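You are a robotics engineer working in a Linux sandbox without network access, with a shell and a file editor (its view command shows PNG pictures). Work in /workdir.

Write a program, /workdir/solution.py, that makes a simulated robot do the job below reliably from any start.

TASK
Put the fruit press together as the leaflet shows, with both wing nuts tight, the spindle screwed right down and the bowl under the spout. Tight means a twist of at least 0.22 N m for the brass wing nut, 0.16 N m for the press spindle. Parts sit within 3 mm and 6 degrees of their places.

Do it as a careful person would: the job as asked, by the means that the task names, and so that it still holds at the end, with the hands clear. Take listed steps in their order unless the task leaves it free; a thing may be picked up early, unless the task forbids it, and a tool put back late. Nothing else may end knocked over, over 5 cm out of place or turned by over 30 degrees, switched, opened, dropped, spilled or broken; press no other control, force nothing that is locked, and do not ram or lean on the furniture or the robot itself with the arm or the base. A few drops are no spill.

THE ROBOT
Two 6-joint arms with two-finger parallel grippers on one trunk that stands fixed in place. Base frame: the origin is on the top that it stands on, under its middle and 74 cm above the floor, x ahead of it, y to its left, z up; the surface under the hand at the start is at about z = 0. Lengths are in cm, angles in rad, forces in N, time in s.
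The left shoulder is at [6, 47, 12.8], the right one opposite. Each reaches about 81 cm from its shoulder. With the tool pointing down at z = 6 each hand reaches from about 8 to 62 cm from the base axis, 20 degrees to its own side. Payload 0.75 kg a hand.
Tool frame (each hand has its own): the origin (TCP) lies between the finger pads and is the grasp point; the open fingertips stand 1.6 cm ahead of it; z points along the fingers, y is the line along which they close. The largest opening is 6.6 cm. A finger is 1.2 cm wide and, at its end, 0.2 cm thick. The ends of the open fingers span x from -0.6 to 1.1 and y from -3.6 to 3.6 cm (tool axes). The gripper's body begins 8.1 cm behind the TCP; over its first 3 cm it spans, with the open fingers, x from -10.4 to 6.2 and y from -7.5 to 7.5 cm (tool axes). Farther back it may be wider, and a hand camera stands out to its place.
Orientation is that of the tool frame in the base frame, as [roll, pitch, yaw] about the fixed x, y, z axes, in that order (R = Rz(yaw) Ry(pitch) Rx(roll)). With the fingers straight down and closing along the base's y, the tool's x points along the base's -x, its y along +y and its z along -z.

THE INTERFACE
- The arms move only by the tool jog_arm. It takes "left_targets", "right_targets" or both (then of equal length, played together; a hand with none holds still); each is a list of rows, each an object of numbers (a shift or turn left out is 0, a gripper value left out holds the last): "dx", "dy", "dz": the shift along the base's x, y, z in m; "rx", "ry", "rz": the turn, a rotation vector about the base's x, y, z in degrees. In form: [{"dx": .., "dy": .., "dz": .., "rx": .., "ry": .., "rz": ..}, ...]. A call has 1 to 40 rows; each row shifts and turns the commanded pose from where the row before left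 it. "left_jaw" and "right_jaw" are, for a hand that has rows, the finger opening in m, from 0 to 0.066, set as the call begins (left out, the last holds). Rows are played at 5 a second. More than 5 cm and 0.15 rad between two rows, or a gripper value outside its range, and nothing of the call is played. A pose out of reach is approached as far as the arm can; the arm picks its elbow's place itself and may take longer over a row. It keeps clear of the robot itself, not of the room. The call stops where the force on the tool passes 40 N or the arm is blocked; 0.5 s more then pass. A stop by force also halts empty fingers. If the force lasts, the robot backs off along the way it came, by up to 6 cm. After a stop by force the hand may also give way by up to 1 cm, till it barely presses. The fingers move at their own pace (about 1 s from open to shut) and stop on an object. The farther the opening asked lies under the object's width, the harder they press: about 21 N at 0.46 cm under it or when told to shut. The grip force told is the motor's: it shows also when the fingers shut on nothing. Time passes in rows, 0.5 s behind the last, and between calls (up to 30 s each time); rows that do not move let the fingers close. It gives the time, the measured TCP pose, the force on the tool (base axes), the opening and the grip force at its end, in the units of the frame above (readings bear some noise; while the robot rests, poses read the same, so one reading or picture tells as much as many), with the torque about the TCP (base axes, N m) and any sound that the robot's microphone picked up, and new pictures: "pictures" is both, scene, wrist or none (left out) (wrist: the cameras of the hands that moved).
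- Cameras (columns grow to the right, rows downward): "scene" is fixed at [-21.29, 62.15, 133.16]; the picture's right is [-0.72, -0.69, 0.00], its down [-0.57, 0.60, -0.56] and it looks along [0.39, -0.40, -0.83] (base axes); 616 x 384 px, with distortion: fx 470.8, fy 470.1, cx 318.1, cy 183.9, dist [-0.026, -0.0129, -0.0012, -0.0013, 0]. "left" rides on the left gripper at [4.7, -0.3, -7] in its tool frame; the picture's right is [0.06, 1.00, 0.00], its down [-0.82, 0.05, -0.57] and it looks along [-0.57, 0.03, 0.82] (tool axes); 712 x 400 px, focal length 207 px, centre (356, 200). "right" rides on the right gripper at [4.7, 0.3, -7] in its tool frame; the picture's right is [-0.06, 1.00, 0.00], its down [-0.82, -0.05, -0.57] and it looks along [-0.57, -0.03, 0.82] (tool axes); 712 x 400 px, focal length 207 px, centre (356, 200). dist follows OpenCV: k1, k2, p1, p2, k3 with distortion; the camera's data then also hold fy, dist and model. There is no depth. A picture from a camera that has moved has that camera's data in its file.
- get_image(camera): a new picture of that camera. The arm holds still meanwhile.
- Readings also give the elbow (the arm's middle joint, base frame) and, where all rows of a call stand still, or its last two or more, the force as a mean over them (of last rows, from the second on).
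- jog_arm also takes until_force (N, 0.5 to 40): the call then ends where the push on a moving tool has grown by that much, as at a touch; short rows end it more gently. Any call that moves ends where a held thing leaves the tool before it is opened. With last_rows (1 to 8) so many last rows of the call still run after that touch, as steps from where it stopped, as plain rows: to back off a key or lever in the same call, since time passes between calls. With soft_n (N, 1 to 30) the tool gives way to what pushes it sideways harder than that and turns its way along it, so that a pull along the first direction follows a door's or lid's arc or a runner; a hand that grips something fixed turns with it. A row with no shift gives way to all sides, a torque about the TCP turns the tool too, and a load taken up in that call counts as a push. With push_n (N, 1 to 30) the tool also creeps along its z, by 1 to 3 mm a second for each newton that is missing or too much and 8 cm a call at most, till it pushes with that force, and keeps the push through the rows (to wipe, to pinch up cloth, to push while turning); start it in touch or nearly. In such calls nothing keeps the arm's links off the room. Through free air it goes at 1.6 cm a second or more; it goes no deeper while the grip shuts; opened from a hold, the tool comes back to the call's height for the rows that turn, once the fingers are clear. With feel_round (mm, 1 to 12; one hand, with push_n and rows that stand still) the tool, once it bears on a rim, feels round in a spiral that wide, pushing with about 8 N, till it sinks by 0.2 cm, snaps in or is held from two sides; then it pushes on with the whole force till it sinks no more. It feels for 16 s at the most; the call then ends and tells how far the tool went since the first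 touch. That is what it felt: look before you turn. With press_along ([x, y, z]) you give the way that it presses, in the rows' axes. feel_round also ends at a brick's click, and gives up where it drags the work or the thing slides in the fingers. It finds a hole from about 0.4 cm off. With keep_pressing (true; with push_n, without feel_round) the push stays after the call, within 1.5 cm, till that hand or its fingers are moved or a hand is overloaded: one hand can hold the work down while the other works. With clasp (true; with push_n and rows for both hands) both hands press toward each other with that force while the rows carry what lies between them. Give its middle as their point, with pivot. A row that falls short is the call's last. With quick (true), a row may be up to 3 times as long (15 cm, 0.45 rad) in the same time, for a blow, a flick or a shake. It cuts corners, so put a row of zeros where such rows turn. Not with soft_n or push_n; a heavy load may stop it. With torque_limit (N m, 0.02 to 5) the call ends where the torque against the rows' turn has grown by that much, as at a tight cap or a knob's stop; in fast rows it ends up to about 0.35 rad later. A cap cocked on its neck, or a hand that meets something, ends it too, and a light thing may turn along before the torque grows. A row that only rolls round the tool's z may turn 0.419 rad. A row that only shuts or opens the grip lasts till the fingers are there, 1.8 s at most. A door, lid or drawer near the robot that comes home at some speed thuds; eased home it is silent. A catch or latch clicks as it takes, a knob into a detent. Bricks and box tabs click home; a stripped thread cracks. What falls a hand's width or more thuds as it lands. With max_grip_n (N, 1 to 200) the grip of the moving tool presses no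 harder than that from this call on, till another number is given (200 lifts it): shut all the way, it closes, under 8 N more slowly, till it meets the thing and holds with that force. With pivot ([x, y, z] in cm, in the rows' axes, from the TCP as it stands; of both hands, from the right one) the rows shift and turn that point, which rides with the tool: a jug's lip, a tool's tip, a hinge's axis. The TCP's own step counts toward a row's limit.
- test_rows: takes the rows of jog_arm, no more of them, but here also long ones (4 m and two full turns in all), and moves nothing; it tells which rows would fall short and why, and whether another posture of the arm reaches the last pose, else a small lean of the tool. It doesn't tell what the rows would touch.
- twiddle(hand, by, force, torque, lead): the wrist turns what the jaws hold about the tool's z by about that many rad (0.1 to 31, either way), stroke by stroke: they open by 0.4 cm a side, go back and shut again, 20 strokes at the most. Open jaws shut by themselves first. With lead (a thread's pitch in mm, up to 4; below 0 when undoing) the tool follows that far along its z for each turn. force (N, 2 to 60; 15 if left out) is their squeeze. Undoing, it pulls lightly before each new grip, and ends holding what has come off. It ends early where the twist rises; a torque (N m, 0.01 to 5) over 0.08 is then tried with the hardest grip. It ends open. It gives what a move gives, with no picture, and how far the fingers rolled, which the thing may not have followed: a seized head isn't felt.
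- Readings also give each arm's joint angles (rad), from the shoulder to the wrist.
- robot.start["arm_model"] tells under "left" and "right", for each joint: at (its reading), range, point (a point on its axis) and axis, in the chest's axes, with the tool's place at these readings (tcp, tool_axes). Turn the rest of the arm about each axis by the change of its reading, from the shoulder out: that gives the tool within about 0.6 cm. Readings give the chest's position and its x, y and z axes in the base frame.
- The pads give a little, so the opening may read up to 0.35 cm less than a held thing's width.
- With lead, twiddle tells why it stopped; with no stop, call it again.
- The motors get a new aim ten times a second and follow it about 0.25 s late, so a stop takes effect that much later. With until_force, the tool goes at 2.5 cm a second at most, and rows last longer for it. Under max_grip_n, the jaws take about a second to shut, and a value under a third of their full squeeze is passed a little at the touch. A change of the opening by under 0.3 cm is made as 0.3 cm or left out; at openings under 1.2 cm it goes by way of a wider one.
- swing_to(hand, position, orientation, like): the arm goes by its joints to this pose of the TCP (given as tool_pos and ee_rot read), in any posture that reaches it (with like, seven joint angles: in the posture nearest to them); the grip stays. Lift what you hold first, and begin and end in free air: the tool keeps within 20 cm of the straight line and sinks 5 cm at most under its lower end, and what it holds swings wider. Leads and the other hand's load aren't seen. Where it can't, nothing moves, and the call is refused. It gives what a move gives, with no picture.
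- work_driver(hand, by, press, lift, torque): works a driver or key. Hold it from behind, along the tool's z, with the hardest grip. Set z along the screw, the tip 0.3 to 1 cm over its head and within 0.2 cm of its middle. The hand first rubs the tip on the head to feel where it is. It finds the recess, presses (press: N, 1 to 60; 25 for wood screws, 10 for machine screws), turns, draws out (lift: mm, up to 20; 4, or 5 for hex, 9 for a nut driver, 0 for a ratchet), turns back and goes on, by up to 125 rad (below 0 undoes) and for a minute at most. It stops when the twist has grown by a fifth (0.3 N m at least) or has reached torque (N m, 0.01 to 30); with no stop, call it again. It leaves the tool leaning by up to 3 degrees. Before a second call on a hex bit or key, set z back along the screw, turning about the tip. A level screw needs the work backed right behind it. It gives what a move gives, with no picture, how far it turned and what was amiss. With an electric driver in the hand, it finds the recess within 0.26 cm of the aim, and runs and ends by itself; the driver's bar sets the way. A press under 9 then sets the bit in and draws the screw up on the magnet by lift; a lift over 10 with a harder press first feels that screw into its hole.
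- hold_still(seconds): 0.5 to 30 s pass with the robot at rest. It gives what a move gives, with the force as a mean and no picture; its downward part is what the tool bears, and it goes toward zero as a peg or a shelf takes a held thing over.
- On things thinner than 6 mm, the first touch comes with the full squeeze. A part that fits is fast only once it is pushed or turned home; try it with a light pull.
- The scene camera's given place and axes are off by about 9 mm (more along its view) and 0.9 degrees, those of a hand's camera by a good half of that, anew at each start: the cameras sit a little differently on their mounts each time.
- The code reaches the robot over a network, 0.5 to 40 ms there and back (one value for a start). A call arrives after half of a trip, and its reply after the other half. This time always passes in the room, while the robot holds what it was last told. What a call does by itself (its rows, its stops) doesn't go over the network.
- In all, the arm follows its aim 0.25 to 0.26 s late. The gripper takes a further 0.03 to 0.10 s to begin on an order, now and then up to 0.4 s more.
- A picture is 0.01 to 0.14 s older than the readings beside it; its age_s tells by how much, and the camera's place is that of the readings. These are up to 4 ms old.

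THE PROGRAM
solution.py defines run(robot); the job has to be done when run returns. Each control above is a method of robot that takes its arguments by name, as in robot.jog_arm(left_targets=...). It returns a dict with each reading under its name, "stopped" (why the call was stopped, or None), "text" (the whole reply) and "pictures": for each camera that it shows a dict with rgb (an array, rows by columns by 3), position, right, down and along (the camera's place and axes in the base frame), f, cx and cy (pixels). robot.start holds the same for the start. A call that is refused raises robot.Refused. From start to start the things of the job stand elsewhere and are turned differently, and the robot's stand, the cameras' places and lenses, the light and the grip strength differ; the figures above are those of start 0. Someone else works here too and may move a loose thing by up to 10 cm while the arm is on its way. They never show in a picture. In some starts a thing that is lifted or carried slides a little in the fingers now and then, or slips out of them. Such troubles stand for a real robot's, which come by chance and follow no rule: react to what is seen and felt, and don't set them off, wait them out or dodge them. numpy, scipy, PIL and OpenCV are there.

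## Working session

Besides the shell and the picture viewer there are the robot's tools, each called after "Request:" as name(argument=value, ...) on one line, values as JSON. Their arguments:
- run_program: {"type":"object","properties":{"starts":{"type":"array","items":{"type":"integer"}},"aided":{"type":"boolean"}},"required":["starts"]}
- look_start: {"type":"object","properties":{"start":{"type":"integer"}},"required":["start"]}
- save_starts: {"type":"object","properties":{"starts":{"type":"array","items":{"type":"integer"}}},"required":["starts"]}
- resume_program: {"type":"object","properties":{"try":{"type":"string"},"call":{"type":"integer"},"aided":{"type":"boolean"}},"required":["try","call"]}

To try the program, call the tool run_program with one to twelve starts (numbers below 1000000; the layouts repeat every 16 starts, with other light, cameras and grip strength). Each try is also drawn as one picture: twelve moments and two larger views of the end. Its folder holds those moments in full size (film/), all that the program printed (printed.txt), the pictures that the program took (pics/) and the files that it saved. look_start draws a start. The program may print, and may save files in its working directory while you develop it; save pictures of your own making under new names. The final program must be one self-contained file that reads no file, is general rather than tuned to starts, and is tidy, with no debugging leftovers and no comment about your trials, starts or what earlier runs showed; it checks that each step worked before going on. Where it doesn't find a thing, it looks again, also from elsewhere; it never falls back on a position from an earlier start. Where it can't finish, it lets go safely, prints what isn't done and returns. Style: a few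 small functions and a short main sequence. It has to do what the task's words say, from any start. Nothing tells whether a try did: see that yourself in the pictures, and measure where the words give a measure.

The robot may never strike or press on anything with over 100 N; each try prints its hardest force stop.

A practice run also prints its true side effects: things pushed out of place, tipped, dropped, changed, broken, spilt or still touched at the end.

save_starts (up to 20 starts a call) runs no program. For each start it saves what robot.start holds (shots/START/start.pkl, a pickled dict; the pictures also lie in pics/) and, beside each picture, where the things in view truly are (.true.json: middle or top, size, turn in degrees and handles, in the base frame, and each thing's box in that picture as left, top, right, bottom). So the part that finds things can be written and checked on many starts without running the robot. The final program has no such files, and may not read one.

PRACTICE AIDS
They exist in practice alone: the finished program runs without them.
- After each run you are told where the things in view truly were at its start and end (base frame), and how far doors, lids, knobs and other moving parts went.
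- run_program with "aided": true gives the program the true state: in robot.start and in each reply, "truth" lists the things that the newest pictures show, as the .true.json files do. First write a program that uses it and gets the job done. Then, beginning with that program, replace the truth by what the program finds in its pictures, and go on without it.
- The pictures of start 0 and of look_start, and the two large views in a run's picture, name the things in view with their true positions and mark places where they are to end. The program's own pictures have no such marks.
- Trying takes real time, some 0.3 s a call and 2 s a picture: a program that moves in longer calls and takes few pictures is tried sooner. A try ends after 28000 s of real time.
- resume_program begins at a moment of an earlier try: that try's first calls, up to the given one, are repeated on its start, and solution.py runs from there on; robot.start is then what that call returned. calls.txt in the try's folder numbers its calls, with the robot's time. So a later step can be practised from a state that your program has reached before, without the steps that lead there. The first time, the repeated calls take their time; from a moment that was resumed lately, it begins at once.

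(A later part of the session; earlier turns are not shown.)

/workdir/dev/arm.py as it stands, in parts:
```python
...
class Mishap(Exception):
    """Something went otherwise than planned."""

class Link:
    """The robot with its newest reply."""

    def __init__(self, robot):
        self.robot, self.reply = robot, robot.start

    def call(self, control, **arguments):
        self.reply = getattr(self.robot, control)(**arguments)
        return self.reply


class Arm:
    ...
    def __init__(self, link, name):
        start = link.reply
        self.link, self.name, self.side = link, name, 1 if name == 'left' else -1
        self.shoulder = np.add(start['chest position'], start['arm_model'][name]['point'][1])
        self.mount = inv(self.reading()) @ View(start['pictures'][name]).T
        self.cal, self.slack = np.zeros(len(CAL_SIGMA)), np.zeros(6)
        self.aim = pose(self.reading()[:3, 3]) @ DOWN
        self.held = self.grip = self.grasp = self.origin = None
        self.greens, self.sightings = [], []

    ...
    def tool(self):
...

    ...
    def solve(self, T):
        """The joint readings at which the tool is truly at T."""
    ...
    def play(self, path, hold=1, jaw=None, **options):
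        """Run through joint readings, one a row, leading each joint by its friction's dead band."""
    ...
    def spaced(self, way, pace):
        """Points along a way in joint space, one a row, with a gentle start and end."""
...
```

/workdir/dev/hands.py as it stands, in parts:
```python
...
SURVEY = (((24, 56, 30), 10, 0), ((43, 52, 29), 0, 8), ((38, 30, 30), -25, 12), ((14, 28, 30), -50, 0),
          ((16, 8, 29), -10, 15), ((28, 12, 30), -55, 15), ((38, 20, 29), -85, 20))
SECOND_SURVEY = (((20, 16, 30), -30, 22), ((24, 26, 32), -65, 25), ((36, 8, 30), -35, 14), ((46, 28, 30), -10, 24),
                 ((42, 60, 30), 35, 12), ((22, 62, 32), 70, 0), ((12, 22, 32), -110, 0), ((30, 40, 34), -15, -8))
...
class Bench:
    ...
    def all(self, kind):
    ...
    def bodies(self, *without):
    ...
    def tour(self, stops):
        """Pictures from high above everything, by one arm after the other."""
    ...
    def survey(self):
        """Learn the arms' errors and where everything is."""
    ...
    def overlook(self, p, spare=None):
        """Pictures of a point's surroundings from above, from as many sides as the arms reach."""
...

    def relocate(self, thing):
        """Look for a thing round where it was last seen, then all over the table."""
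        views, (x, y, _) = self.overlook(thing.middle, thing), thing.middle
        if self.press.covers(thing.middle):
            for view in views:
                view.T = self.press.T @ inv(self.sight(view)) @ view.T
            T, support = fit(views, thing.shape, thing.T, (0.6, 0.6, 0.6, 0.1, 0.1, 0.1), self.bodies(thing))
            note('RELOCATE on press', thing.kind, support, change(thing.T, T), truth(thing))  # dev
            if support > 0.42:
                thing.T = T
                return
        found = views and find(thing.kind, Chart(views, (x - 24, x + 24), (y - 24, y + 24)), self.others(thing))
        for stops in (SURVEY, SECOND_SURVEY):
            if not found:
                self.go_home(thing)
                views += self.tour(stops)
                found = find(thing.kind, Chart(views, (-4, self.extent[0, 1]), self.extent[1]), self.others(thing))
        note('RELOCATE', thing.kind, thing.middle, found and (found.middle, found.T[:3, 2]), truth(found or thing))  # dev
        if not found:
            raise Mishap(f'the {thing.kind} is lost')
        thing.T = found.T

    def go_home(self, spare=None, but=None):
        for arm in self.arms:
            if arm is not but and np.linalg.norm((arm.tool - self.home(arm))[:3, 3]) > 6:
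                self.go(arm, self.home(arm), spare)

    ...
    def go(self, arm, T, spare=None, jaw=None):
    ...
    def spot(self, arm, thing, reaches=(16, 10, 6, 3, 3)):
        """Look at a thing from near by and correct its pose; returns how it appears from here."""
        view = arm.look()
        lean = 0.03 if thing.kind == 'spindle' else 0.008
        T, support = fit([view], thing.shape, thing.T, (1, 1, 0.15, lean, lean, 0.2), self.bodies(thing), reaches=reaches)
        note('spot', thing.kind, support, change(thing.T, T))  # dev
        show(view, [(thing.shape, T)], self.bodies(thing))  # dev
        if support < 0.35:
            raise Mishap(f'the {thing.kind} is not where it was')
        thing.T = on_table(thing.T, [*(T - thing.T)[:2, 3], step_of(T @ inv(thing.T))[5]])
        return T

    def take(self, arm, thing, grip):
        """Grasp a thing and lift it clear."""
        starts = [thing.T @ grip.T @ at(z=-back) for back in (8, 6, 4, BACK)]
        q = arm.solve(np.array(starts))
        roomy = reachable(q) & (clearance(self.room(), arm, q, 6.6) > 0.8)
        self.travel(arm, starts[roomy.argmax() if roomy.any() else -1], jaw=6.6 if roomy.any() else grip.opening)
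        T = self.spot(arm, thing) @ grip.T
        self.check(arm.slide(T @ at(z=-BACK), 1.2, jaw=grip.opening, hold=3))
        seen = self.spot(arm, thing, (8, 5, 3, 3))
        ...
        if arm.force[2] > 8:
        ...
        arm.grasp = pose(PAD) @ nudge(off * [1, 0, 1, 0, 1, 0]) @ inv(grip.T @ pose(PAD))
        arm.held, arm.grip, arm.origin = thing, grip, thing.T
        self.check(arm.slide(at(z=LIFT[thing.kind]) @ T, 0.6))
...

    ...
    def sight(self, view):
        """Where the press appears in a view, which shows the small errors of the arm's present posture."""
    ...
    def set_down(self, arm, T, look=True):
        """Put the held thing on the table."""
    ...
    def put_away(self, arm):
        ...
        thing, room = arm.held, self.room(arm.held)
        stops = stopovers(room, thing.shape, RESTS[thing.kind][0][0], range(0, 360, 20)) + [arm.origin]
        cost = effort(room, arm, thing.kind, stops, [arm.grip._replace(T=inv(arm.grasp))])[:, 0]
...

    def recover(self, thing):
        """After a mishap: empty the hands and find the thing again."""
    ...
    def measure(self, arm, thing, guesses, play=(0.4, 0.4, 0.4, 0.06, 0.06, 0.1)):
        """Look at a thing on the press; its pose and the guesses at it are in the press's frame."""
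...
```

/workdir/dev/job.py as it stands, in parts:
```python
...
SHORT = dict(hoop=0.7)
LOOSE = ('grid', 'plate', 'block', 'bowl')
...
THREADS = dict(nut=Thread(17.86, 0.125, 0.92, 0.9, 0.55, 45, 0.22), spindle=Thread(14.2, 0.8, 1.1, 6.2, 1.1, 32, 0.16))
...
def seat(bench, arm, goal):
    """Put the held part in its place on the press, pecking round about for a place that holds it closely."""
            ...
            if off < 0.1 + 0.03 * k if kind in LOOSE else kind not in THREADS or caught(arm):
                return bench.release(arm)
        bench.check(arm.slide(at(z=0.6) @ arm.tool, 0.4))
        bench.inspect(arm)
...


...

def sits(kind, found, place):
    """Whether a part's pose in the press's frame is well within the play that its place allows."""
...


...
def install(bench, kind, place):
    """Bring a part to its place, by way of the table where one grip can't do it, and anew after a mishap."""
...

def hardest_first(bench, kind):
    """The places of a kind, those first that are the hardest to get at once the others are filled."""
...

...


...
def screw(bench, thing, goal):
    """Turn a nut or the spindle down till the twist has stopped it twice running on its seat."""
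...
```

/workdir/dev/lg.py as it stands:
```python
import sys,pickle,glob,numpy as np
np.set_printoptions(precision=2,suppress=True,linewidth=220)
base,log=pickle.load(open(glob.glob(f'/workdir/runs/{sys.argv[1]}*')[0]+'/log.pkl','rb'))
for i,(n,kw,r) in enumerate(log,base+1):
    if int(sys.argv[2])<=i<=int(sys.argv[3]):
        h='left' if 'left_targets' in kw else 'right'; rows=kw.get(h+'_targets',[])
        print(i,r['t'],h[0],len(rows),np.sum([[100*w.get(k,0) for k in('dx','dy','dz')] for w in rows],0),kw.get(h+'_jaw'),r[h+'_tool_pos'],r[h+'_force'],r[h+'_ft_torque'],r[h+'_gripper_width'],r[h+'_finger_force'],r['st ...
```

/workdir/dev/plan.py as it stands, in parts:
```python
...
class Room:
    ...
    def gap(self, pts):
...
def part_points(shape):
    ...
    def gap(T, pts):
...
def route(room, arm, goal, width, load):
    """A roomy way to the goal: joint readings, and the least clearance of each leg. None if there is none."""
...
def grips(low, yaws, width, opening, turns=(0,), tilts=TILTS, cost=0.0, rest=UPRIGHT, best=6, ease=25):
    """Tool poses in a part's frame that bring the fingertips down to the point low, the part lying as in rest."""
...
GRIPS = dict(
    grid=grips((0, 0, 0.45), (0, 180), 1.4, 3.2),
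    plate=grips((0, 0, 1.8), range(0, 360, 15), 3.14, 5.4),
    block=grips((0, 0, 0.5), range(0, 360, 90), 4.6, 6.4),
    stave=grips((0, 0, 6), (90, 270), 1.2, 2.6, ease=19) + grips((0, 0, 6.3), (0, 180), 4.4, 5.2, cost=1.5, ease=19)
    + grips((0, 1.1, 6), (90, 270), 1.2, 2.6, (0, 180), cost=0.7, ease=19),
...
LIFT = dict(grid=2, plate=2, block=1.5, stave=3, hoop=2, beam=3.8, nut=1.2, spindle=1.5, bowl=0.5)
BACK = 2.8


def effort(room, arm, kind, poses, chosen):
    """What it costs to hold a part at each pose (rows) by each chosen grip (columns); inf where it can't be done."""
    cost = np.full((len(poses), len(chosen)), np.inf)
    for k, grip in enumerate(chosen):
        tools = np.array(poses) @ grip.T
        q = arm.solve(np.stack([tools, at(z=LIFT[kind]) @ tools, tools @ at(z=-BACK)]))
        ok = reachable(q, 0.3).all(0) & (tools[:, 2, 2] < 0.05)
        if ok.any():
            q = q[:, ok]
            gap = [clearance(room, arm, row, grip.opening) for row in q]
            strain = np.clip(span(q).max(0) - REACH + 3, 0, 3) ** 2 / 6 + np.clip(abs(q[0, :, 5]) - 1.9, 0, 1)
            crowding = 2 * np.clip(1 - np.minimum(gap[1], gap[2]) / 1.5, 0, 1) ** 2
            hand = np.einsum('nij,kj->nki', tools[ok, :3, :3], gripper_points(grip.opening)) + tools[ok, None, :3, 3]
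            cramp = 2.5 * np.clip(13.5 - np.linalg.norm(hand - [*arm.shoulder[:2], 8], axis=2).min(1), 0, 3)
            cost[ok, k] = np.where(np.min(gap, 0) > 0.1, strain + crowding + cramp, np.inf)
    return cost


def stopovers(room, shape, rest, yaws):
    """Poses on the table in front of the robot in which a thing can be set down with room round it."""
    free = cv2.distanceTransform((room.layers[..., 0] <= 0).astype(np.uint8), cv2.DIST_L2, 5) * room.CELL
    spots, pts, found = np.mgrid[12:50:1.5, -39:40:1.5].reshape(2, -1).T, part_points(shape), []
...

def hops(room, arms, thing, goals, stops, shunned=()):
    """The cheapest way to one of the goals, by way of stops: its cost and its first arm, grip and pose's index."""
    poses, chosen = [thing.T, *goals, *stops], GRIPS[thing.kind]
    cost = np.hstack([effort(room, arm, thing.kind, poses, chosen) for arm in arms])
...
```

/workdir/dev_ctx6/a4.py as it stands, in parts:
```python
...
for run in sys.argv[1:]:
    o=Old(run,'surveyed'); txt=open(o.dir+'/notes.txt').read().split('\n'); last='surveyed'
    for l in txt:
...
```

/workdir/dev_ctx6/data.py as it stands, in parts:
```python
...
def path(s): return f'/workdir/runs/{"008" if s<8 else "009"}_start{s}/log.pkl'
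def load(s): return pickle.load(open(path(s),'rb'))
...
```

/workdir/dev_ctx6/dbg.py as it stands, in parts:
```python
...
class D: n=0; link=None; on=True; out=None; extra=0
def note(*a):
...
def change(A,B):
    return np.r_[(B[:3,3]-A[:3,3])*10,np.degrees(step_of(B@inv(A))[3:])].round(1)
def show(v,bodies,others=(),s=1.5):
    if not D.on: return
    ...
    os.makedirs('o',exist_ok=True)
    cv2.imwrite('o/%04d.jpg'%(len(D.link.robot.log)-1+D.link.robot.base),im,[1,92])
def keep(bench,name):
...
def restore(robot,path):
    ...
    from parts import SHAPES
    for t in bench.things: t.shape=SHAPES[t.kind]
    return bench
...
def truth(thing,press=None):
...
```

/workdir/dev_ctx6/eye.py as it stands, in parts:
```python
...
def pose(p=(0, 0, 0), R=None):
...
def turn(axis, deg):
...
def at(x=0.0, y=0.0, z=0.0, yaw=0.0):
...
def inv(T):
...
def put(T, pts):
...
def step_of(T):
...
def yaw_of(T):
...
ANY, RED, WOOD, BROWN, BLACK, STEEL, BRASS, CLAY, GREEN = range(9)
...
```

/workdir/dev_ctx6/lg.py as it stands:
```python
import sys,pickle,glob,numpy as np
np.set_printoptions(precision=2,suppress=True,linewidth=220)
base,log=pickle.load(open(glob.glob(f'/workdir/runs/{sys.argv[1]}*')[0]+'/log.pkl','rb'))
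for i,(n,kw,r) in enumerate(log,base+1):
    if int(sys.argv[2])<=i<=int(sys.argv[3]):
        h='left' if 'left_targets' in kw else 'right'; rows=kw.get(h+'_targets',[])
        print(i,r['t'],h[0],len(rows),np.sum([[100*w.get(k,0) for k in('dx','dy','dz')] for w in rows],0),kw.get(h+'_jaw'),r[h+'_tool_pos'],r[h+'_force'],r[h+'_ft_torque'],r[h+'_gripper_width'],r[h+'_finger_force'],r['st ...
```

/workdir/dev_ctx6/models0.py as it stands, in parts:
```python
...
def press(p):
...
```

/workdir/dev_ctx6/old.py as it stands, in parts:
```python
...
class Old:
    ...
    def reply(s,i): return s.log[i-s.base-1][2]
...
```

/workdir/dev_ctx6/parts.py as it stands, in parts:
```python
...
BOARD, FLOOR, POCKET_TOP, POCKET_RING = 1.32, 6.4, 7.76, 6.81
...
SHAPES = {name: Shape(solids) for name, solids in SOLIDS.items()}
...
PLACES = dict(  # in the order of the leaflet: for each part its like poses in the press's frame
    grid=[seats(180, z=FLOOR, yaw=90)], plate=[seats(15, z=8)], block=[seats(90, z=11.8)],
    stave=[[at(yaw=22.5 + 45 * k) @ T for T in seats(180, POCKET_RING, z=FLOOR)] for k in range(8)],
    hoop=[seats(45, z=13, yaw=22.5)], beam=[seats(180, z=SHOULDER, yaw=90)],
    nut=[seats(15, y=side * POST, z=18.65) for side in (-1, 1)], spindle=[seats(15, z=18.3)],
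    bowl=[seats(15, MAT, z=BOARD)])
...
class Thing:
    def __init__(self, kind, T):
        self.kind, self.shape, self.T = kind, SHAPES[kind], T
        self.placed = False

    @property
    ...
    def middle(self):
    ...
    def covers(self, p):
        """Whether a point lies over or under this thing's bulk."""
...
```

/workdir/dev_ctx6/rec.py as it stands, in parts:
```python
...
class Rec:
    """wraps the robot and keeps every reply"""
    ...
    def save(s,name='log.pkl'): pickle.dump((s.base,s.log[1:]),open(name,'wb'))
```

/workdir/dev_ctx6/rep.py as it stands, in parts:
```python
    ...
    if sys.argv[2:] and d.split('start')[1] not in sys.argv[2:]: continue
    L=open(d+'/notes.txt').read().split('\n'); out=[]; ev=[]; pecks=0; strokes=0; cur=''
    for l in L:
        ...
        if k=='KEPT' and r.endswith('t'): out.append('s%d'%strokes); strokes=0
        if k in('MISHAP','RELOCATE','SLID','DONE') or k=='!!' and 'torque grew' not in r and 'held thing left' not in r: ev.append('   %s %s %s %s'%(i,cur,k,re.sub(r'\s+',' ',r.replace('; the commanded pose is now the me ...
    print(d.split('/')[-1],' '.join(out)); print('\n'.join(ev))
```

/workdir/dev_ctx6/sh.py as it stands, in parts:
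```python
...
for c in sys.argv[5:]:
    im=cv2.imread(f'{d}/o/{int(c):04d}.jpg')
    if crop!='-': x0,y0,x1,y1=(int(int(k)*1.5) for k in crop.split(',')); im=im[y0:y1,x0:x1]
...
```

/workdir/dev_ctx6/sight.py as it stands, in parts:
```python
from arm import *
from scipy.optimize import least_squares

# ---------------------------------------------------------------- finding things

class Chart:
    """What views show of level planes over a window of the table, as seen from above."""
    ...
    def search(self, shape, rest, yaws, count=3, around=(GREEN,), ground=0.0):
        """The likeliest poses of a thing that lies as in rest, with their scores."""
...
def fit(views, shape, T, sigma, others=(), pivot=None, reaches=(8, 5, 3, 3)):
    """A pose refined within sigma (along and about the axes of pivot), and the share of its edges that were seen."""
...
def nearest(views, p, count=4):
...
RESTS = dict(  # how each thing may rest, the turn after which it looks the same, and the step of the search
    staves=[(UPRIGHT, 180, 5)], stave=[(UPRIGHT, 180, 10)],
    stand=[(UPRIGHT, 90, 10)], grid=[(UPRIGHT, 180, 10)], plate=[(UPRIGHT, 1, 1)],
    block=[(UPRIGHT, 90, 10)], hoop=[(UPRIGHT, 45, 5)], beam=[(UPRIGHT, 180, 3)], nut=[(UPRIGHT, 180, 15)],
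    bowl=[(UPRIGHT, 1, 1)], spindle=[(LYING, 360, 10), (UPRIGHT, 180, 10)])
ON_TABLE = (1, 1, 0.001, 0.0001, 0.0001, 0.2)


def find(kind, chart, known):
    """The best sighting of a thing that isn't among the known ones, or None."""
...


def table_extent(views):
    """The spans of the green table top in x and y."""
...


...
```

```bash
cd /workdir/dev; cat > exp_full.py <<'EOF'
from job import *
from rec import Rec
import traceback
def flow(b,until=None):
    for kind in PLACES:
        for i,place in enumerate(hardest_first(b,kind)):
            there=[t for t in b.all(kind) if t.placed and min(np.linalg.norm((b.press.T@T-t.T)[:2,3]) for T in place)<1.5]
            b.kind=kind
            if not there: there=[install(b,kind,place)]; keep(b,kind+str(i))
            if kind in THREADS and not getattr(there[0],'tight',False): screw(b,there[0],place[0]); there[0].tight=True; keep(b,kind+str(i)+'t')
        if kind==until: return
    b.go_home()
def run(robot,start=None,until=None,before=None):
    robot=Rec(robot); D.out=open('notes.txt','w')
    if start: b=restore(robot,start)
    else: b=Bench(robot); D.link=b.link
    try:
        b.kind='survey'
        if not start: b.survey(); keep(b,'surveyed')
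        if before: before(b)
        flow(b,until)
        print('done')
    except Exception as e:
        traceback.print_exc(file=D.out); note(b.link.reply['text'][:300]); print('FAIL',len(robot.log),b.kind,repr(e))
    robot.save()
EOF
python - <<'EOF'
s=open('/workdir/dev/dbg.py').read()
s=s.replace("    return bench\n","    for a in bench.arms: a.sightings=getattr(a,'sightings',[])\n    return bench\n")
open('/workdir/dev/dbg.py','w').write(s)
EOF
cat > exp.py <<'EOF'
import exp_full
def run(robot): exp_full.run(robot,'/workdir/runs/031_start10/beam0.pkl','nut')
EOF
printf "import sys; sys.path.insert(0,'/workdir/dev')\nfrom exp import run\n" > ../solution.py
```

```text
(no output)
```

Request:
resume_program(try="031_start10", call=510, aided=true)

```text
start 10: the program ran to its end; ended at 1767 s after 372 calls; force stops 0; side effects: none; picture: runs/032_start10/film.png
truly, at the start (base frame, cm): press stave middle [33.7, 25.9, 4.6], turned -57.0 degrees; press stave middle [35.8, 22.6, 4.6], turned -57.0 degrees; press stave middle [38.0, 19.2, 4.6], turned -57.0 degrees; press stave middle [40.1, 15.8, 4.6], turned -57.0 degrees; press stave middle [39.2, 29.5, 4.6], turned -57.0 degrees; press stave middle [41.4, 26.1, 4.6], turned -57.0 degrees; press stave middle [43.5, 22.8, 4.6], turned -57.0 degrees; press stave middle [45.7, 19.4, 4.6], turned -57.0 degrees; press hoop middle [7.5, 20.1, 0.9], turned -9.0 degrees; drain grid middle [31.6, 50.0, 0.8], turned 37.0 degrees; pressing plate middle [29.1, -29.5, 1.9], turned -107.0 degrees; packing block middle [28.2, -62.2, 1.2], turned -178.0 degrees; cross beam middle [46.8, -35.7, 1.1], turned -92.0 degrees; cider bowl middle [8.0, -29.0, 1.7], turned 0.0 degrees; brass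 wing nut middle [19.4, -33.7, 1.1], turned 90.0 degrees; press spindle middle [29.9, -52.4, 3.6], turned -55.0 degrees
truly, at the end (base frame, cm): press stave middle [38.6, -11.3, 10.4], turned -67.0 degrees; press stave middle [29.8, -2.5, 10.4], turned 157.0 degrees; press stave middle [42.2, -7.6, 10.4], turned -22.0 degrees; press stave middle [33.4, -11.3, 10.4], turned 67.0 degrees; press stave middle [29.7, -7.6, 10.4], turned -157.0 degrees; press stave middle [33.4, 1.1, 10.4], turned -67.0 degrees; press stave middle [42.3, -2.4, 10.4], turned -157.0 degrees; press stave middle [38.6, 1.3, 10.4], turned -112.0 degrees; press hoop middle [35.9, -5.0, 13.9], turned -23.0 degrees; drain grid middle [36.0, -4.9, 7.2], turned -90.0 degrees; pressing plate middle [36.1, -5.0, 9.9], turned -111.0 degrees; packing block middle [36.0, -5.0, 13.0], turned -180.0 degrees; cross beam middle [36.1, -4.9, 17.6], turned -90.0 degrees; cider bowl middle [8.0, -29.0, 1.7], turned 0.0 degrees; brass wing nut middle [36.0, -16.8, 19.0], turned 120.0 degrees; brass wing nut middle [36.0, 6.8, 18.9], turned -127.0 degrees
done
```

```bash
cd /workdir; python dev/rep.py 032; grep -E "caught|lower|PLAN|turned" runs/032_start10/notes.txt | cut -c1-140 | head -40
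```

```text
032_start10 nuR16(4) s13 r24 L16 s13

[510] PLAN nut 5.31 right 1.84 tilt 16 [  0.   -11.81  18.65] True
[535] lower -0.15 [ 0.2 -0.   4.7  0.3 -0.6  0.1] [0.2 1.5 7.6] T [  0.  -11.7  20.3] y135 t1 f19.2
[542] lower -0.15 [ 0.4 -0.2  4.7  0.5 -0.6  0.2] [2.9 2.3 1.9] T [  0.  -11.7  20.3] y135 t1 f19.2
[548] lower -0.15 [-0.   0.4  5.5  0.5 -0.4 -0.1] [0.4 2.6 8.6] T [ -0.1 -11.6  20.4] y135 t1 f19.3
[553] lower -0.15 [-0.7  0.1 -1.3 -0.3  0.2 -0.1] [2.8 2.1 1.4] T [  0.  -11.8  19.7] y135 t0 f18.6
[556] caught 0.01 [-2.3 -2.1 -7.4]
[557] caught 0.02 [ -3.2  -2.5 -13.6]
[569] turned 179.75 [-1.1 -1.7  0.2] [2.  1.6 0.6] [-0.02, 0.07, 0.1] 2.13
[579] turned 179.36 [-0.2 -1.5 -3.4] [-0.8 -0.2  1.9] [0.06, 0.01, 0.09] 2.03
[590] turned 179.27 [-0.4 -0.7 -3.5] [1.6 1.1 2.6] [0.02, 0.06, 0.1] 2.13
[600] turned 179.8 [-1.1 -0.2 -1.7] [0.3 1.8 2.7] [-0.02, 0.05, 0.09] 2.16
[609] turned 179.44 [-1.  -0.6 -1.1] [ 0.3 -0.1  1.8] [0.0, 0.0, 0.07] 2.16
[619] turned 179.29 [-0.7  0.1  0.6] [1.6 0.8 2.3] [0.0, 0.05, 0.05] 2.13
[629] turned 179.43 [-1.2 -0.6  0.2] [1.4 1.8 2.1] [-0.01, 0.04, 0.08] 2.0
[638] turned 176.72 [-1.6  0.3 -1.4] [0.3 0.4 0.3] [0.03, -0.02, 0.06] 2.13
[649] turned 177.97 [-0.7 -0.1 -4.5] [0.8 1.6 1.9] [-0.02, -0.05, 0.13] 2.11
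[659] turned 173.32 [-1.5  0.6 -3.5] [1.7 1.8 2.3] [0.01, 0.02, 0.09] 2.13
[668] turned 176.2 [-1.6 -0.6 -0.5] [2.7 1.8 1.6] [-0.07, 0.05, 0.1] 2.05
[678] turned 157.06 [-2.  -0.7  3.1] [-0.1  0.8 -0.5] [0.03, 0.03, 0.12] 2.16
[689] turned 2.76 [ 0.2  1.7 -0.7] [-0.6 -2.3  0.4] [0.11, -0.15, 0.6] 2.0
[693] PLAN nut 15.49 right 1.84 tilt 24 [ 12. -15.   0.] False
[713] lower -0.1 [-0.6  0.8  0.1  0.4  0.2 -0.2] [-1.6 -0.2  4.1] T [-24.4  -9.7   1.1] y-104 t1 f0.0
[716] PLAN nut 4.33 left 1.84 tilt 16 [ 0.   11.81 18.65] True
[741] lower -0.15 [ 0.5 -0.7 -0.2 -0.1 -0.  -0. ] [ 5.  -4.9  1.4] T [ 0.  11.8 19.7] y-105 t0 f18.6
[744] caught -0.01 [-3.3  0.  -8.9]
[745] caught 0.0 [ -2.8  -0.5 -10.8]
[757] turned 180.09 [0.  2.7 4.6] [ 0.7 -1.3  0.2] [-0.01, 0.01, 0.05] 2.16
[768] turned 179.98 [-0.9  2.4  7.9] [-2.6  2.3 -2.5] [-0.05, -0.08, 0.03] 2.16
[778] turned 179.76 [1.8 4.4 8.1] [ 2.2 -0.1 -2. ] [0.01, -0.04, 0.07] 2.21
[789] turned 179.92 [-1.7  1.9  9.2] [-1.7  2.6 -3.8] [-0.01, -0.03, 0.09] 2.16
[798] turned 179.66 [-0.8  2.4  7.9] [-2.   2.8 -2.2] [-0.04, -0.05, 0.1] 2.18
[807] turned 180.18 [-0.7  2.1  6.1] [-0.9  2.7 -2.5] [-0.04, -0.02, 0.07] 2.16
[817] turned 180.13 [2.  4.6 5.9] [-0.6  1.1 -5.5] [-0.04, -0.11, 0.15] 2.24
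[826] turned 179.98 [-1.2  1.7  8.5] [-0.9  1.9 -3.7] [-0.07, -0.05, 0.12] 2.11
[837] turned 179.78 [2.2 3.5 6. ] [-1.9  2.  -5. ] [-0.05, -0.11, 0.08] 2.13
[846] turned 179.89 [-0.9  2.2  6.9] [ 1.5 -1.  -1.2] [-0.05, 0.01, 0.06] 2.16
[856] turned 180.37 [-0.3  1.   0.1] [-0.1  0.5  1.2] [-0.01, 0.0, 0.06] 2.0
[866] turned 178.55 [0.1 3.  2.7] [ 0.6 -2.6  2.1] [0.01, 0.05, 0.15] 2.26
[878] turned 5.34 [ 2.  -0.3 -0. ] [ 0.3 -1.3  2.9] [-0.01, 0.05, 0.6] 2.03
```

```bash
cd /workdir; python dev/lg.py 032 769 780 | cut -c1-150; awk -F'[][]' '$2>=769 && $2<=780' runs/032_start10/notes.txt | cut -c1-130
```

```text
769 1493.5 l 6 [0. 0. 0.] 0.031400000000000004 [36.24, 7.26, 21.15] [3.5, -3.6, 2.3] [0.02, 0.01, -0.04] 3.17 0.0 None
770 1495.2 l 6 [0.54 0.07 2.22] None [36.54, 7.42, 23.52] [-4.3, 6.4, -3.2] [-0.04, -0.05, -0.06] 3.17 0.0 None
771 1501.9 l 31 [-0.37 -0.48 -0.39] None [36.51, 7.22, 23.33] [-0.9, 1.0, 1.1] [0.05, 0.04, -0.07] 3.17 0.1 None
772 1502.6 l 1 [0 0 0] None [36.51, 7.21, 23.33] [-1.2, 1.1, -0.6] [0.03, -0.02, -0.05] 3.17 0.1 None
773 1504.0 l 2 [-0.11  0.38 -0.08] None [36.32, 7.07, 22.45] [5.4, -7.4, 3.9] [0.05, 0.02, -0.06] 3.17 0.0 None
774 1505.1 l 3 [ 0.06 -0.11  0.85] None [36.3, 7.1, 22.97] [-0.1, 1.1, -1.4] [-0.03, -0.01, -0.05] 3.17 0.0 None
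775 1506.8 l 6 [-0.35 -0.16 -1.67] None [36.33, 7.04, 21.6] [5.2, -7.2, 3.1] [0.05, 0.03, 0.05] 3.17 0.1 None
776 1508.5 l 6 [-0.07  0.07 -1.08] None [36.2, 7.17, 20.57] [4.7, -7.0, 3.7] [0.04, 0.01, 0.0] 3.17 0.0 None
777 1509.6 l 2 [0 0 0] 0.021400000000000002 [36.16, 7.27, 20.59] [3.1, -2.2, -2.5] [-0.07, 0.01, 0.03] 2.21 1.2 None
778 1517.0 l 34 [0. 0. 0.] None [36.44, 7.53, 21.14] [2.2, -0.1, -2.0] [0.01, -0.04, 0.07] 2.21 2.7 None
779 1518.7 l 6 [0. 0. 0.] 0.031400000000000004 [36.15, 7.28, 21.1] [4.0, -3.2, 2.4] [0.02, 0.07, -0.05] 3.09 0.0 None
780 1520.4 l 6 [0.3  0.04 2.32] None [36.09, 7.37, 23.6] [-3.9, 5.6, -4.3] [-0.02, 0.0, -0.07] 3.09 0.0 None
[772] press 0.61 [ 0.9  1.   0.1  0.2  0.5 -0.1]
[772] measure nut 0.57 [-0.09 11.91 18.45] 70.02 0.41 T [ 0.  11.8 19.6] y-110 t0 f18.5
[777] fork 0 [-1.1  1.8  2.5  0.  -0.1  0. ] -122.77
[778] turned 179.76 [1.8 4.4 8.1] [ 2.2 -0.1 -2. ] [0.01, -0.04, 0.07] 2.21
```

```bash
cd /workdir/dev; python - <<'EOF'
def sub(f, a, b, n=1):
    s=open(f).read(); assert s.count(a)>=1, (f,a); assert n==0 or s.count(a)==n, (f,a,s.count(a)); open(f,'w').write(s.replace(a,b))
def between(f, a, b, new):
    s=open(f).read(); i=s.index(a); j=s.index(b,i) if b else len(s); open(f,'w').write(s[:i]+new+s[j:])

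sub('parts.py', """        self.kind, self.shape, self.T = kind, SHAPES[kind], T
        self.placed = False
""", """        self.kind, self.shape, self.T = kind, SHAPES[kind], T
        self.origin, self.placed = T, False
""")
sub('arm.py', "self.held = self.grip = self.grasp = self.origin = None", "self.held = self.grip = self.grasp = None")
sub('hands.py', "arm.held, arm.grip, arm.origin = thing, grip, thing.T", "arm.held, arm.grip, thing.origin = thing, grip, thing.T")
sub('hands.py', "[arm.origin]", "[thing.origin]")

between('sight.py', "def find(kind, chart, known):", "def table_extent", '''def find(kind, chart, known, falls=(), board=None):
    """The best sighting of a thing that isn't among the known ones, or None.

    It may also lie as in one of falls. It is sought on the table or, given the press, on its board."""
    best, merit = None, 0.1
    others = [thing.body for thing in known]
    ground, around = (BOARD, (BROWN, GREEN)) if board else (0.0, (GREEN, WOOD) if kind == 'spindle' else (GREEN,))
    for rest, period, step in RESTS[kind] + [(rest, 360, 10) for rest in falls]:
        for score, T in chart.search(SHAPES[kind], at(z=ground) @ rest, range(0, period, step), 6, around, ground):
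            thing = Thing(kind, T)
            under = [k for k in known if k.kind != 'stand' and k.covers(thing.middle)]
            if under != [board] * bool(board) or score < merit:
                continue
            views = nearest(chart.views, thing.middle)
            thing.T, support = fit(views, thing.shape, T, ROLLED if kind == 'spindle' else ON_TABLE, others)
            if falls and kind != 'nut':
                T, leaning = fit(views, thing.shape, thing.T, PROPPED, others, reaches=(12, 8, 5, 3, 3))
                thing.T, support = (T, leaning) if leaning > support + 0.08 else (thing.T, support)
            if falls: note('  cand', kind, rest[2, :3], score, support, thing.middle)  # dev
            if support > 0.36 and score * support ** 2 > merit:
                best, merit = thing, score * support ** 2
    return best


''')
sub('sight.py', "ON_TABLE = (1, 1, 0.001, 0.0001, 0.0001, 0.2)\n", "ON_TABLE, ROLLED = (1, 1, 0.001, 0.0001, 0.0001, 0.2), (1, 1, 0.001, 0.03, 0.03, 0.2)\nPROPPED = (0.6, 0.6, 0.6, 0.12, 0.12, 0.1)\n")
sub('sight.py', "from scipy.optimize import least_squares\n", "from scipy.optimize import least_squares\nfrom dbg import *  # dev\n")

sub('plan.py', """BACK = 2.8

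""", """BACK = 2.8
Fall = namedtuple('Fall', 'rest righted grips')


def tipped(kind, deg, yaw):
    \"\"\"How a thing, turned by yaw, stands on the table when it is tipped by so many degrees toward x.\"\"\"
    T = turn('y', deg) @ turn('z', yaw)
    corners = put(T, SHAPES[kind].corners)
    return pose([*(corners.min(0) + corners.max(0))[:2] / -2, -corners[:, 2].min()]) @ T


def fall(kind, deg, yaw, height, width, opening, left=0):
    \"\"\"A way to lie fallen over, the pose from which the thing stands again, and the grips that swing it there.\"\"\"
    rest = tipped(kind, deg, yaw)
    x, _, z = put(rest, (0, 0, height))
    return Fall(rest, tipped(kind, left, yaw), grips((x, 0, max(0.15, z - 0.65)), (0, 180), width, opening,
                                                     tilts=(0, 12, 24, 36, 42, 48, 52, 56), rest=rest, ease=40))


FALLS = dict(stave=[fall('stave', 90, 0, 6, 4.4, 5.8), fall('stave', 90, 90, 6, 1.2, 2.8)],
             block=[fall('block', 90, 0, 1.4, 4.6, 6.2)],
             nut=[fall('nut', 90, 90, 1.55, 4.46, 5.8), fall('nut', 126, 90, 1.55, 4.46, 5.8, 28)])

""")
sub('plan.py', "def hops(room, arms, thing, goals, stops, shunned=()):", "def hops(room, arms, thing, chosen, goals, stops, shunned):")
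sub('plan.py', "poses, chosen = [thing.T, *goals, *stops], GRIPS[thing.kind]", "poses = [thing.T, *goals, *stops]")

between('hands.py', "    def relocate(self, thing):", "    def go_home", '''    def refit(self, thing, views):
        """The pose of a thing that is still on the press or back in its holder, or None."""
        holders = [self.press, *self.all('rack'), *self.all('stand')]
        for guess in (thing.T, thing.origin):
            if any(holder.covers(guess[:3, 3]) for holder in holders):
                T, support = fit(views, thing.shape, guess, PROPPED, self.bodies(thing))
                note('REFIT', thing.kind, support, change(guess, T), truth(thing))  # dev
                if support > 0.42:
                    return T
        return None

    def seek(self, thing, views, xs, ys):
        """The pose of a thing that lies anyhow on the table or on the press's board, or None."""
        chart, falls = Chart(views, xs, ys), [fall.rest for fall in FALLS.get(thing.kind, ())]
        for board in (None, self.press):
            found = find(thing.kind, chart, self.others(thing), falls, board)
            if found:
                return found.T
        return None

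    def relocate(self, thing):
        """Look for a thing round where it was last seen, then all over the table."""
        views, (x, y, _) = self.overlook(thing.middle, thing), thing.middle
        if self.press.covers(thing.middle):
            for view in views:
                view.T = self.press.T @ inv(self.sight(view)) @ view.T
        T = self.refit(thing, views)
        if T is None:
            T = self.seek(thing, views, (x - 24, x + 24), (y - 24, y + 24))
        for stops in (SURVEY, SECOND_SURVEY):
            if T is None:
                self.go_home(thing)
                views += self.tour(stops)
                T = self.seek(thing, views, (-4, self.extent[0, 1]), self.extent[1])
        if T is None:
            note('RELOCATE', thing.kind, 'LOST', truth(thing))  # dev
            raise Mishap(f'the {thing.kind} is lost')
        thing.T = T
        note('RELOCATE', thing.kind, thing.middle, 't%d' % np.degrees(np.arccos(T[2, 2])), truth(thing))  # dev
        for view in views[:4]: show(view, [thing.body], self.bodies(thing), tag='_%d' % views.index(view))  # dev

''')
sub('hands.py', """        thing.T = T
        self.spot(arm, thing)
""", """        thing.T = at(*T[:2, 3], 0, yaw_of(T)) if 0.7 < T[2, 2] < 0.95 else T
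        self.spot(arm, thing)
""")
sub('dbg.py', "def show(v,bodies,others=(),s=1.5):", "def show(v,bodies,others=(),s=1.5,tag=''):")
sub('dbg.py', "cv2.imwrite('o/%04d.jpg'%(len(D.link.robot.log)-1+D.link.robot.base),im,[1,92])", "cv2.imwrite('o/%04d%s.jpg'%(len(D.link.robot.log)-1+D.link.robot.base,tag),im,[1,92])")
sub('dbg.py', "    for t in bench.things: t.shape=SHAPES[t.kind]", "    for t in bench.things: t.shape=SHAPES[t.kind]; t.origin=getattr(t,'origin',t.T)")
sub('sh.py', "im=cv2.imread(f'{d}/o/{int(c):04d}.jpg')", "im=cv2.imread(f'{d}/o/'+c.split('_')[0].zfill(4)+c[len(c.split('_')[0]):]+'.jpg')")

between('job.py', "def sits(kind, found, place):", "def hardest_first", '''def sits(bench, thing, place):
    """Whether a part is well within the play that its place allows; a screwed one may be down to its seat."""
    off = min((step_of(inv(bench.press.T @ T) @ thing.T) for T in place), key=lambda d: abs(d[5]))
    askew = np.linalg.norm(off[3:5] if len(place) > 8 else off[3:])
    sunk = place[0][2, 3] - THREADS[thing.kind].seat if thing.kind in THREADS else 0
    return np.hypot(*off[:2]) < (0.2 if thing.kind in LOOSE else 0.7) and -0.3 - sunk < off[2] < 0.3 and askew < 0.09


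def plan(bench, thing, place, shunned=(), relays=True):
    """The cost, arm, grip and goal of a part's next move, and whether that goal is on the press."""
    room, kind = bench.room(thing), thing.kind
    if kind in FALLS and thing.T[2, 2] < 0.7:
        return plan_righting(bench, room, thing, shunned)
    goals, stops = [bench.press.T @ at(z=SHORT.get(kind, 0)) @ T for T in place], []
    cost, arm, grip, k = hops(room, bench.arms, thing, GRIPS[kind], goals, stops, shunned)
    if cost > 8 and relays:
        rest, period, _ = RESTS[kind][0]
        stops = stopovers(room, thing.shape, rest, range(0, max(period, 15), 15))
        cost, arm, grip, k = hops(room, bench.arms, thing, GRIPS[kind], goals, stops, shunned)
    return cost, arm, grip, [*place, *stops][k], k < len(place)


def plan_righting(bench, room, thing, shunned):
    """The next move toward standing a fallen part up on the table."""
    fall = max(FALLS[thing.kind], key=lambda fall: fall.rest[2, :3] @ thing.T[2, :3])
    goals, stops = (stopovers(room, thing.shape, rest, range(0, 360, 15)) for rest in (fall.righted, fall.rest))
    cost, arm, grip, k = hops(room, bench.arms, thing, fall.grips, goals, stops, shunned)
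    return cost, arm, grip, [*goals, *stops][k], False


def move(bench, thing, place, shunned):
    """Take a part one move on: to its place, or to the table where one grip can't do it."""
    cost, arm, grip, goal, last = plan(bench, thing, place, shunned)
    note('PLAN', thing.kind, cost, arm.name, grip.width, 'tilt', round(np.degrees(np.arccos(-(thing.T @ grip.T)[2, 2]))), goal[:3, 3], 'up%.1f' % goal[2, 2], last)  # dev
    if cost == np.inf:
        raise Mishap(f'the {thing.kind} is out of reach')
    shunned.append((arm, grip))
    bench.take(arm, thing, grip)
    if last:
        (seat_beam if thing.kind == 'beam' else seat)(bench, arm, goal)
        bench.measure(arm, thing, [inv(bench.press.T) @ thing.T, goal])
    else:
        bench.set_down(arm, goal)
    shunned.pop()
    if last and not sits(bench, thing, place):
        note('MISHAP', 'not in place')  # dev
        bench.relocate(thing)


def install(bench, kind, place):
    """Bring a part to its place and screw it down if it has a thread, anew after a mishap."""
    thing = min((t for t in bench.all(kind) if not t.placed), key=lambda t: plan(bench, t, place, relays=False)[0])
    shunned = []
    for _ in range(14):
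        try:
            if not sits(bench, thing, place):
                move(bench, thing, place, shunned)
            if sits(bench, thing, place):
                if kind in THREADS:
                    keep(bench, kind + '_in%d' % sum(t.placed for t in bench.all(kind)))  # dev
                    screw(bench, thing, place[0])
                thing.placed = True
                return
        except Mishap as mishap:
            note('MISHAP', mishap, truth(thing))  # dev
            if isinstance(mishap, Gone) or any(arm.held and not arm.holds for arm in bench.arms):
                del shunned[-1:]
            bench.recover(thing)
    raise Mishap(f'the {kind} could not be put in its place')


''')
sub('arm.py', '''class Link:''', '''class Gone(Mishap):
    """A thing isn't where it was expected."""


class Link:''')
sub('hands.py', "raise Mishap(f'the {thing.kind} is not where", "raise Gone(f'the {thing.kind} is not where", 2)
sub('exp_full.py', """            if not there: there=[install(b,kind,place)]; keep(b,kind+str(i))
            if kind in THREADS and not getattr(there[0],'tight',False): screw(b,there[0],place[0]); there[0].tight=True; keep(b,kind+str(i)+'t')
""", """            if not there: install(b,kind,place); keep(b,kind+str(i)+'t'*(kind in THREADS))
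""")
EOF
python -c "import job"; cat > /tmp/p1.py <<'EOF'
import sys,pickle,time; sys.path.insert(0,'/workdir/dev')
from job import *
from dbg import D; D.on=False
class L: pass
rng=np.random.default_rng(0)
for run in ('031_start6','031_start8','031_start9'):
  for kind,ck in (('stave','stave2'),('block','plate0'),('nut','beam0')):
    n,b=pickle.load(open(f'/workdir/runs/{run}/{ck}.pkl','rb'))
    for t in b.things: t.shape=SHAPES[t.kind]
    th=[t for t in b.all(kind) if not t.placed][0]; room=b.room(th)
    for f in FALLS[kind]:
        out=[]
        for k in range(4):
            while True:
                th.T=at(rng.uniform(10,50),rng.uniform(-55,55),0,rng.uniform(0,360))@f.rest
                if room.gap(put(th.T,part_points(th.shape))+[0,0,.3]).min()>0.2: break
            t0=time.time(); c,a,g,goal,_=plan(b,th,PLACES[kind][0])
            out.append('%s c%.0f %s t%d>%d up%.1f'%(th.middle[:2].round(),c,a.name[0],np.degrees(np.arccos(-(th.T@g.T)[2,2])),np.degrees(np.arccos(-(goal@g.T)[2,2])),goal[2,2]))
        print(run[-1],kind,' | '.join(out),'%.1fs'%(time.time()-t0))
EOF
python /tmp/p1.py
```

```text
6 stave [ 35. -25.] c6 r t36>53 up1.0 | [11. 34.] cinf l t0>89 up1.0 | [ 44. -51.] cinf l t0>89 up1.0 | [17. 40.] cinf l t0>89 up1.0 0.7s/tmp/p1.py:18: RuntimeWarning: invalid value encountered in arccos
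  out.append('%s c%.0f %s t%d>%d up%.1f'%(th.middle[:2].round(),c,a.name[0],np.degrees(np.arccos(-(th.T@g.T)[2,2])),np.degrees(np.arccos(-(goal@g.T)[2,2])),goal[2,2]))
Traceback (most recent call last):
  File "/tmp/p1.py", line 18, in <module>
    out.append('%s c%.0f %s t%d>%d up%.1f'%(th.middle[:2].round(),c,a.name[0],np.degrees(np.arccos(-(th.T@g.T)[2,2])),np.degrees(np.arccos(-(goal@g.T)[2,2])),goal[2,2]))
               ~~~~~~~~~~~~~~~~~~~~~~~~~~~^~~~~~~~~~~~~~~~~~~~~~~~~~~~~~~~~~~~~~~~~~~~~~~~~~~~~~~~~~~~~~~~~~~~~~~~~~~~~~~~~~~~~~~~~~~~~~~~~~~~~~~~~~~~~~~~~~~~~~~~~~~~~~
ValueError: cannot convert float NaN to integer
```

```bash
cd /workdir/dev; cat > /tmp/p1.py <<'EOF'
import sys,pickle,time; sys.path.insert(0,'/workdir/dev')
from job import *
from dbg import D; D.on=False
rng=np.random.default_rng(0)
tl=lambda T: np.degrees(np.arccos(np.clip(-T[2,2],-1,1)))
for run in ('031_start6','031_start8','031_start9'):
  for kind,ck in (('stave','stave2'),('block','plate0'),('nut','beam0')):
    n,b=pickle.load(open(f'/workdir/runs/{run}/{ck}.pkl','rb'))
    for t in b.things: t.shape=SHAPES[t.kind]
    th=[t for t in b.all(kind) if not t.placed][0]; room=b.room(th)
    for f in FALLS[kind]:
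        out=[]
        for k in range(10):
            while True:
                th.T=at(rng.uniform(10,50),rng.uniform(-55,55),0,rng.uniform(0,360))@f.rest
                if room.gap(put(th.T,part_points(th.shape))+[0,0,.3]).min()>0.2 and np.hypot(th.middle[0]-6,abs(th.middle[1])-47)>18: break
            t0=time.time(); c,a,g,goal,_=plan(b,th,PLACES[kind][0])
            near=min((np.linalg.norm(put(t.T,t.shape.corners)[:,:2]-th.middle[:2],axis=1).min().round(),t.kind) for t in b.things if t is not th)
            out.append('%d>%d'%(tl(th.T@g.T),tl(goal@g.T)) if c<99 else 'INF%s%s%d'%(th.middle[:2].round(),near[1],near[0]))
        print(run[-1],kind,' '.join(out))
EOF
python /tmp/p1.py
```

```text
6 stave 36>53 INF[ 44. -51.]spindle7 0>0 23>23 0>0 12>12 0>0 0>0 36>53 36>53
6 stave 0>0 INF[ 47. -42.]spindle3 0>0 36>53 12>12 36>53 36>53 35>53 0>0 36>53
6 block 23>23 0>0 48>41 48>41 48>41 INF[ 48. -41.]spindle3 12>12 48>41 0>0 23>23
6 nut 23>23 0>0 36>36 48>41 36>36 0>0 INF[ 39. -45.]spindle4 48>41 48>41 48>41
6 nut 24>23 0>0 0>0 0>0 24>23 INF[44. -8.]beam5 24>23 56>42 0>0 0>0
8 stave 36>53 0>0 36>53 23>23 36>53 0>0 0>0 36>53 0>0 36>53
8 stave 36>53 36>53 12>12 36>53 36>53 36>53 36>53 36>53 0>0 36>53
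8 block 48>41 12>12 0>0 0>0 0>0 48>41 48>41 12>12 48>41 48>41
8 nut 0>0 0>0 48>41 48>41 INF[25.  7.]press4 48>41 48>41 48>41 0>0 36>36
8 nut 24>24 24>24 52>45 0>0 52>45 12>12 0>0 52>45 0>0 52>45
9 stave 0>0 0>0 35>53 12>12 36>53 36>53 36>53 12>12 48>41 23>23
9 stave 36>53 36>53 36>53 36>53 36>53 12>12 0>0 36>53 0>0 36>53
9 block 0>0 11>12 12>12 48>41 12>12 0>0 12>12 0>0 48>41 48>41
9 nut 23>23 48>41 0>0 48>41 23>23 0>0 INF[ 20. -25.]bowl3 INF[ 48. -16.]press4 0>0 0>0
9 nut 52>45 52>45 0>0 12>12 0>0 52>45 0>0 52>45 0>0 0>0
```

```bash
cd /workdir/dev; sed -i 's/tilts=(0, 12, 24, 36, 42, 48, 52, 56), rest=rest, ease=40/tilts=(0, 12, 24, 42, 48, 52, 56), rest=rest, ease=40/' plan.py
cat > drops.py <<'EOF'
"""practice only: open the fingers in mid travel, to exercise the recovery"""
from job import *
import exp_full, job
def arm_drops(budget,seed):
    rng=np.random.default_rng(seed); go=Bench.go; budget=dict(budget)
    def dropping(self,arm,T,spare=None,jaw=None):
        th=arm.held
        if th and budget.get(th.kind,0)>0 and (arm.tool@arm.grasp)[2,2]>.7 and self.press.covers((T@arm.grasp)[:3,3]) and not self.press.covers((arm.tool@arm.grasp)[:3,3]):
            legs=route(self.room(th),arm,arm.solve(T),arm.width,put(arm.grasp,part_points(th.shape)))
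            starts=[arm.q]+[q for q,_ in legs]
            path=np.vstack([arm.spaced([a,b],np.clip(1.6*gap,.7,4)) for a,(b,gap) in zip(starts,legs)])
            P=(arm.place(path)@arm.grasp)[:,:3,3]
            ok=[k for k in range(5,len(path)) if not any(t.covers(P[k]+d) for t in self.others(th) for d in np.array([[0,0,0],[2,0,0],[-2,0,0],[0,2,0],[0,-2,0]]))]
            if ok:
                k=rng.choice(ok); budget[th.kind]-=1
                arm.play(path[:k-2],hold=0); arm.play(path[k-2:k+1],jaw=6.6,hold=6); arm.play([],jaw=0,hold=6)
                note('DROP',th.kind,P[k]); raise Mishap('dropped for practice')
        return go(self,arm,T,spare,jaw)
    Bench.go=dropping
    def tolerant(bench,kind,place):
        try: job.install(bench,kind,place)
        except Mishap as m:
            note('MISHAP GAVE UP',m)
            for t in bench.all(kind):
                if not t.placed and (t.origin is not t.T): pass
            raise
EOF
sed -i '/def tolerant/,$d' drops.py
sed -i "s/if k in('MISHAP','RELOCATE','SLID','DONE')/if k in('MISHAP','RELOCATE','DONE','DROP','REFIT') or k=='SLID' and max(abs(float(x)) for x in re.findall(r'-?[0-9.]+',r.split(']')[1]))>6/" rep.py
cat > exp.py <<'EOF'
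import exp_full, drops
def run(robot):
    drops.arm_drops(dict(block=2,stave=4),1)
    exp_full.run(robot,'/workdir/runs/031_start6/plate0.pkl','stave')
EOF
grep KEPT ../runs/031_start6/notes.txt | tr '\n' ' '
```

```text
[18] KEPT surveyed [72] KEPT grid0 [108] KEPT plate0 [141] KEPT block0 [178] KEPT stave0 [214] KEPT stave1 [240] KEPT stave2 [264] KEPT stave3 [297] KEPT stave4 [325] KEPT stave5 [350] KEPT stave6 [374] KEPT stave7 [402] KEPT hoop0 [464] KEPT beam0 [490] KEPT nut0 [686] KEPT nut0t [745] KEPT nut1 [887] KEPT nut1t [1017] KEPT spindle0 [1182] KEPT spindle0t [1234] KEPT bowl0 
```

Request:
resume_program(try="031_start6", call=108, aided=true)

```text
start 6: the program ran to its end; ended at 896 s after 388 calls; force stops 0; side effects: none; picture: runs/033_start6/film.png
truly, at the start (base frame, cm): press stave middle [42.3, 43.7, 4.6], turned -95.0 degrees; press stave middle [41.9, 39.7, 4.6], turned -95.0 degrees; press stave middle [41.5, 35.7, 4.6], turned -95.0 degrees; press stave middle [41.2, 31.7, 4.6], turned -95.0 degrees; press stave middle [48.8, 43.1, 4.6], turned -95.0 degrees; press stave middle [48.5, 39.1, 4.6], turned -95.0 degrees; press stave middle [48.1, 35.1, 4.6], turned -95.0 degrees; press stave middle [47.8, 31.2, 4.6], turned -95.0 degrees; press hoop middle [32.9, 60.2, 0.9], turned -87.0 degrees; drain grid middle [23.8, 42.9, 0.8], turned -28.0 degrees; pressing plate middle [40.9, -13.0, 1.9], turned -176.0 degrees; packing block middle [25.3, -23.6, 1.2], turned 125.0 degrees; cross beam middle [51.0, -22.0, 1.1], turned -90.0 degrees; cider bowl middle [22.8, -6.1, 1.7], turned 46.0 degrees; brass wing nut middle [28.3, -16.0, 1.1], turned 19.0 degrees; brass wing nut middle [25.3, -34.4, 1.1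], turned 40.0 degrees
truly, at the end (base frame, cm): press stave middle [38.4, 3.8, 10.4], turned -112.0 degrees; press stave middle [47.3, 12.6, 10.4], turned -157.0 degrees; press stave middle [34.8, 12.6, 10.4], turned 158.0 degrees; press stave middle [38.4, 16.2, 10.4], turned -67.0 degrees; press stave middle [47.3, 7.3, 10.4], turned 158.0 degrees; press stave middle [43.6, 3.8, 10.4], turned 112.0 degrees; press stave middle [43.6, 16.3, 10.4], turned -112.0 degrees; press stave middle [34.7, 7.4, 10.4], turned -157.0 degrees; press hoop middle [32.9, 60.2, 0.9], turned -87.0 degrees; pressing plate middle [41.0, 9.9, 9.9], turned 179.0 degrees; packing block middle [41.0, 9.9, 13.0], turned 90.0 degrees; cross beam middle [51.0, -22.0, 1.1], turned -90.0 degrees; cider bowl middle [22.8, -6.1, 1.7], turned 46.0 degrees; brass wing nut middle [28.3, -16.0, 1.1], turned 19.0 degrees; brass wing nut middle [25.3, -34.4, 1.1], turned 40.0 degrees; press spindle middle [43.2, -40.9, 3.6], turned 79.0 degrees
done
```

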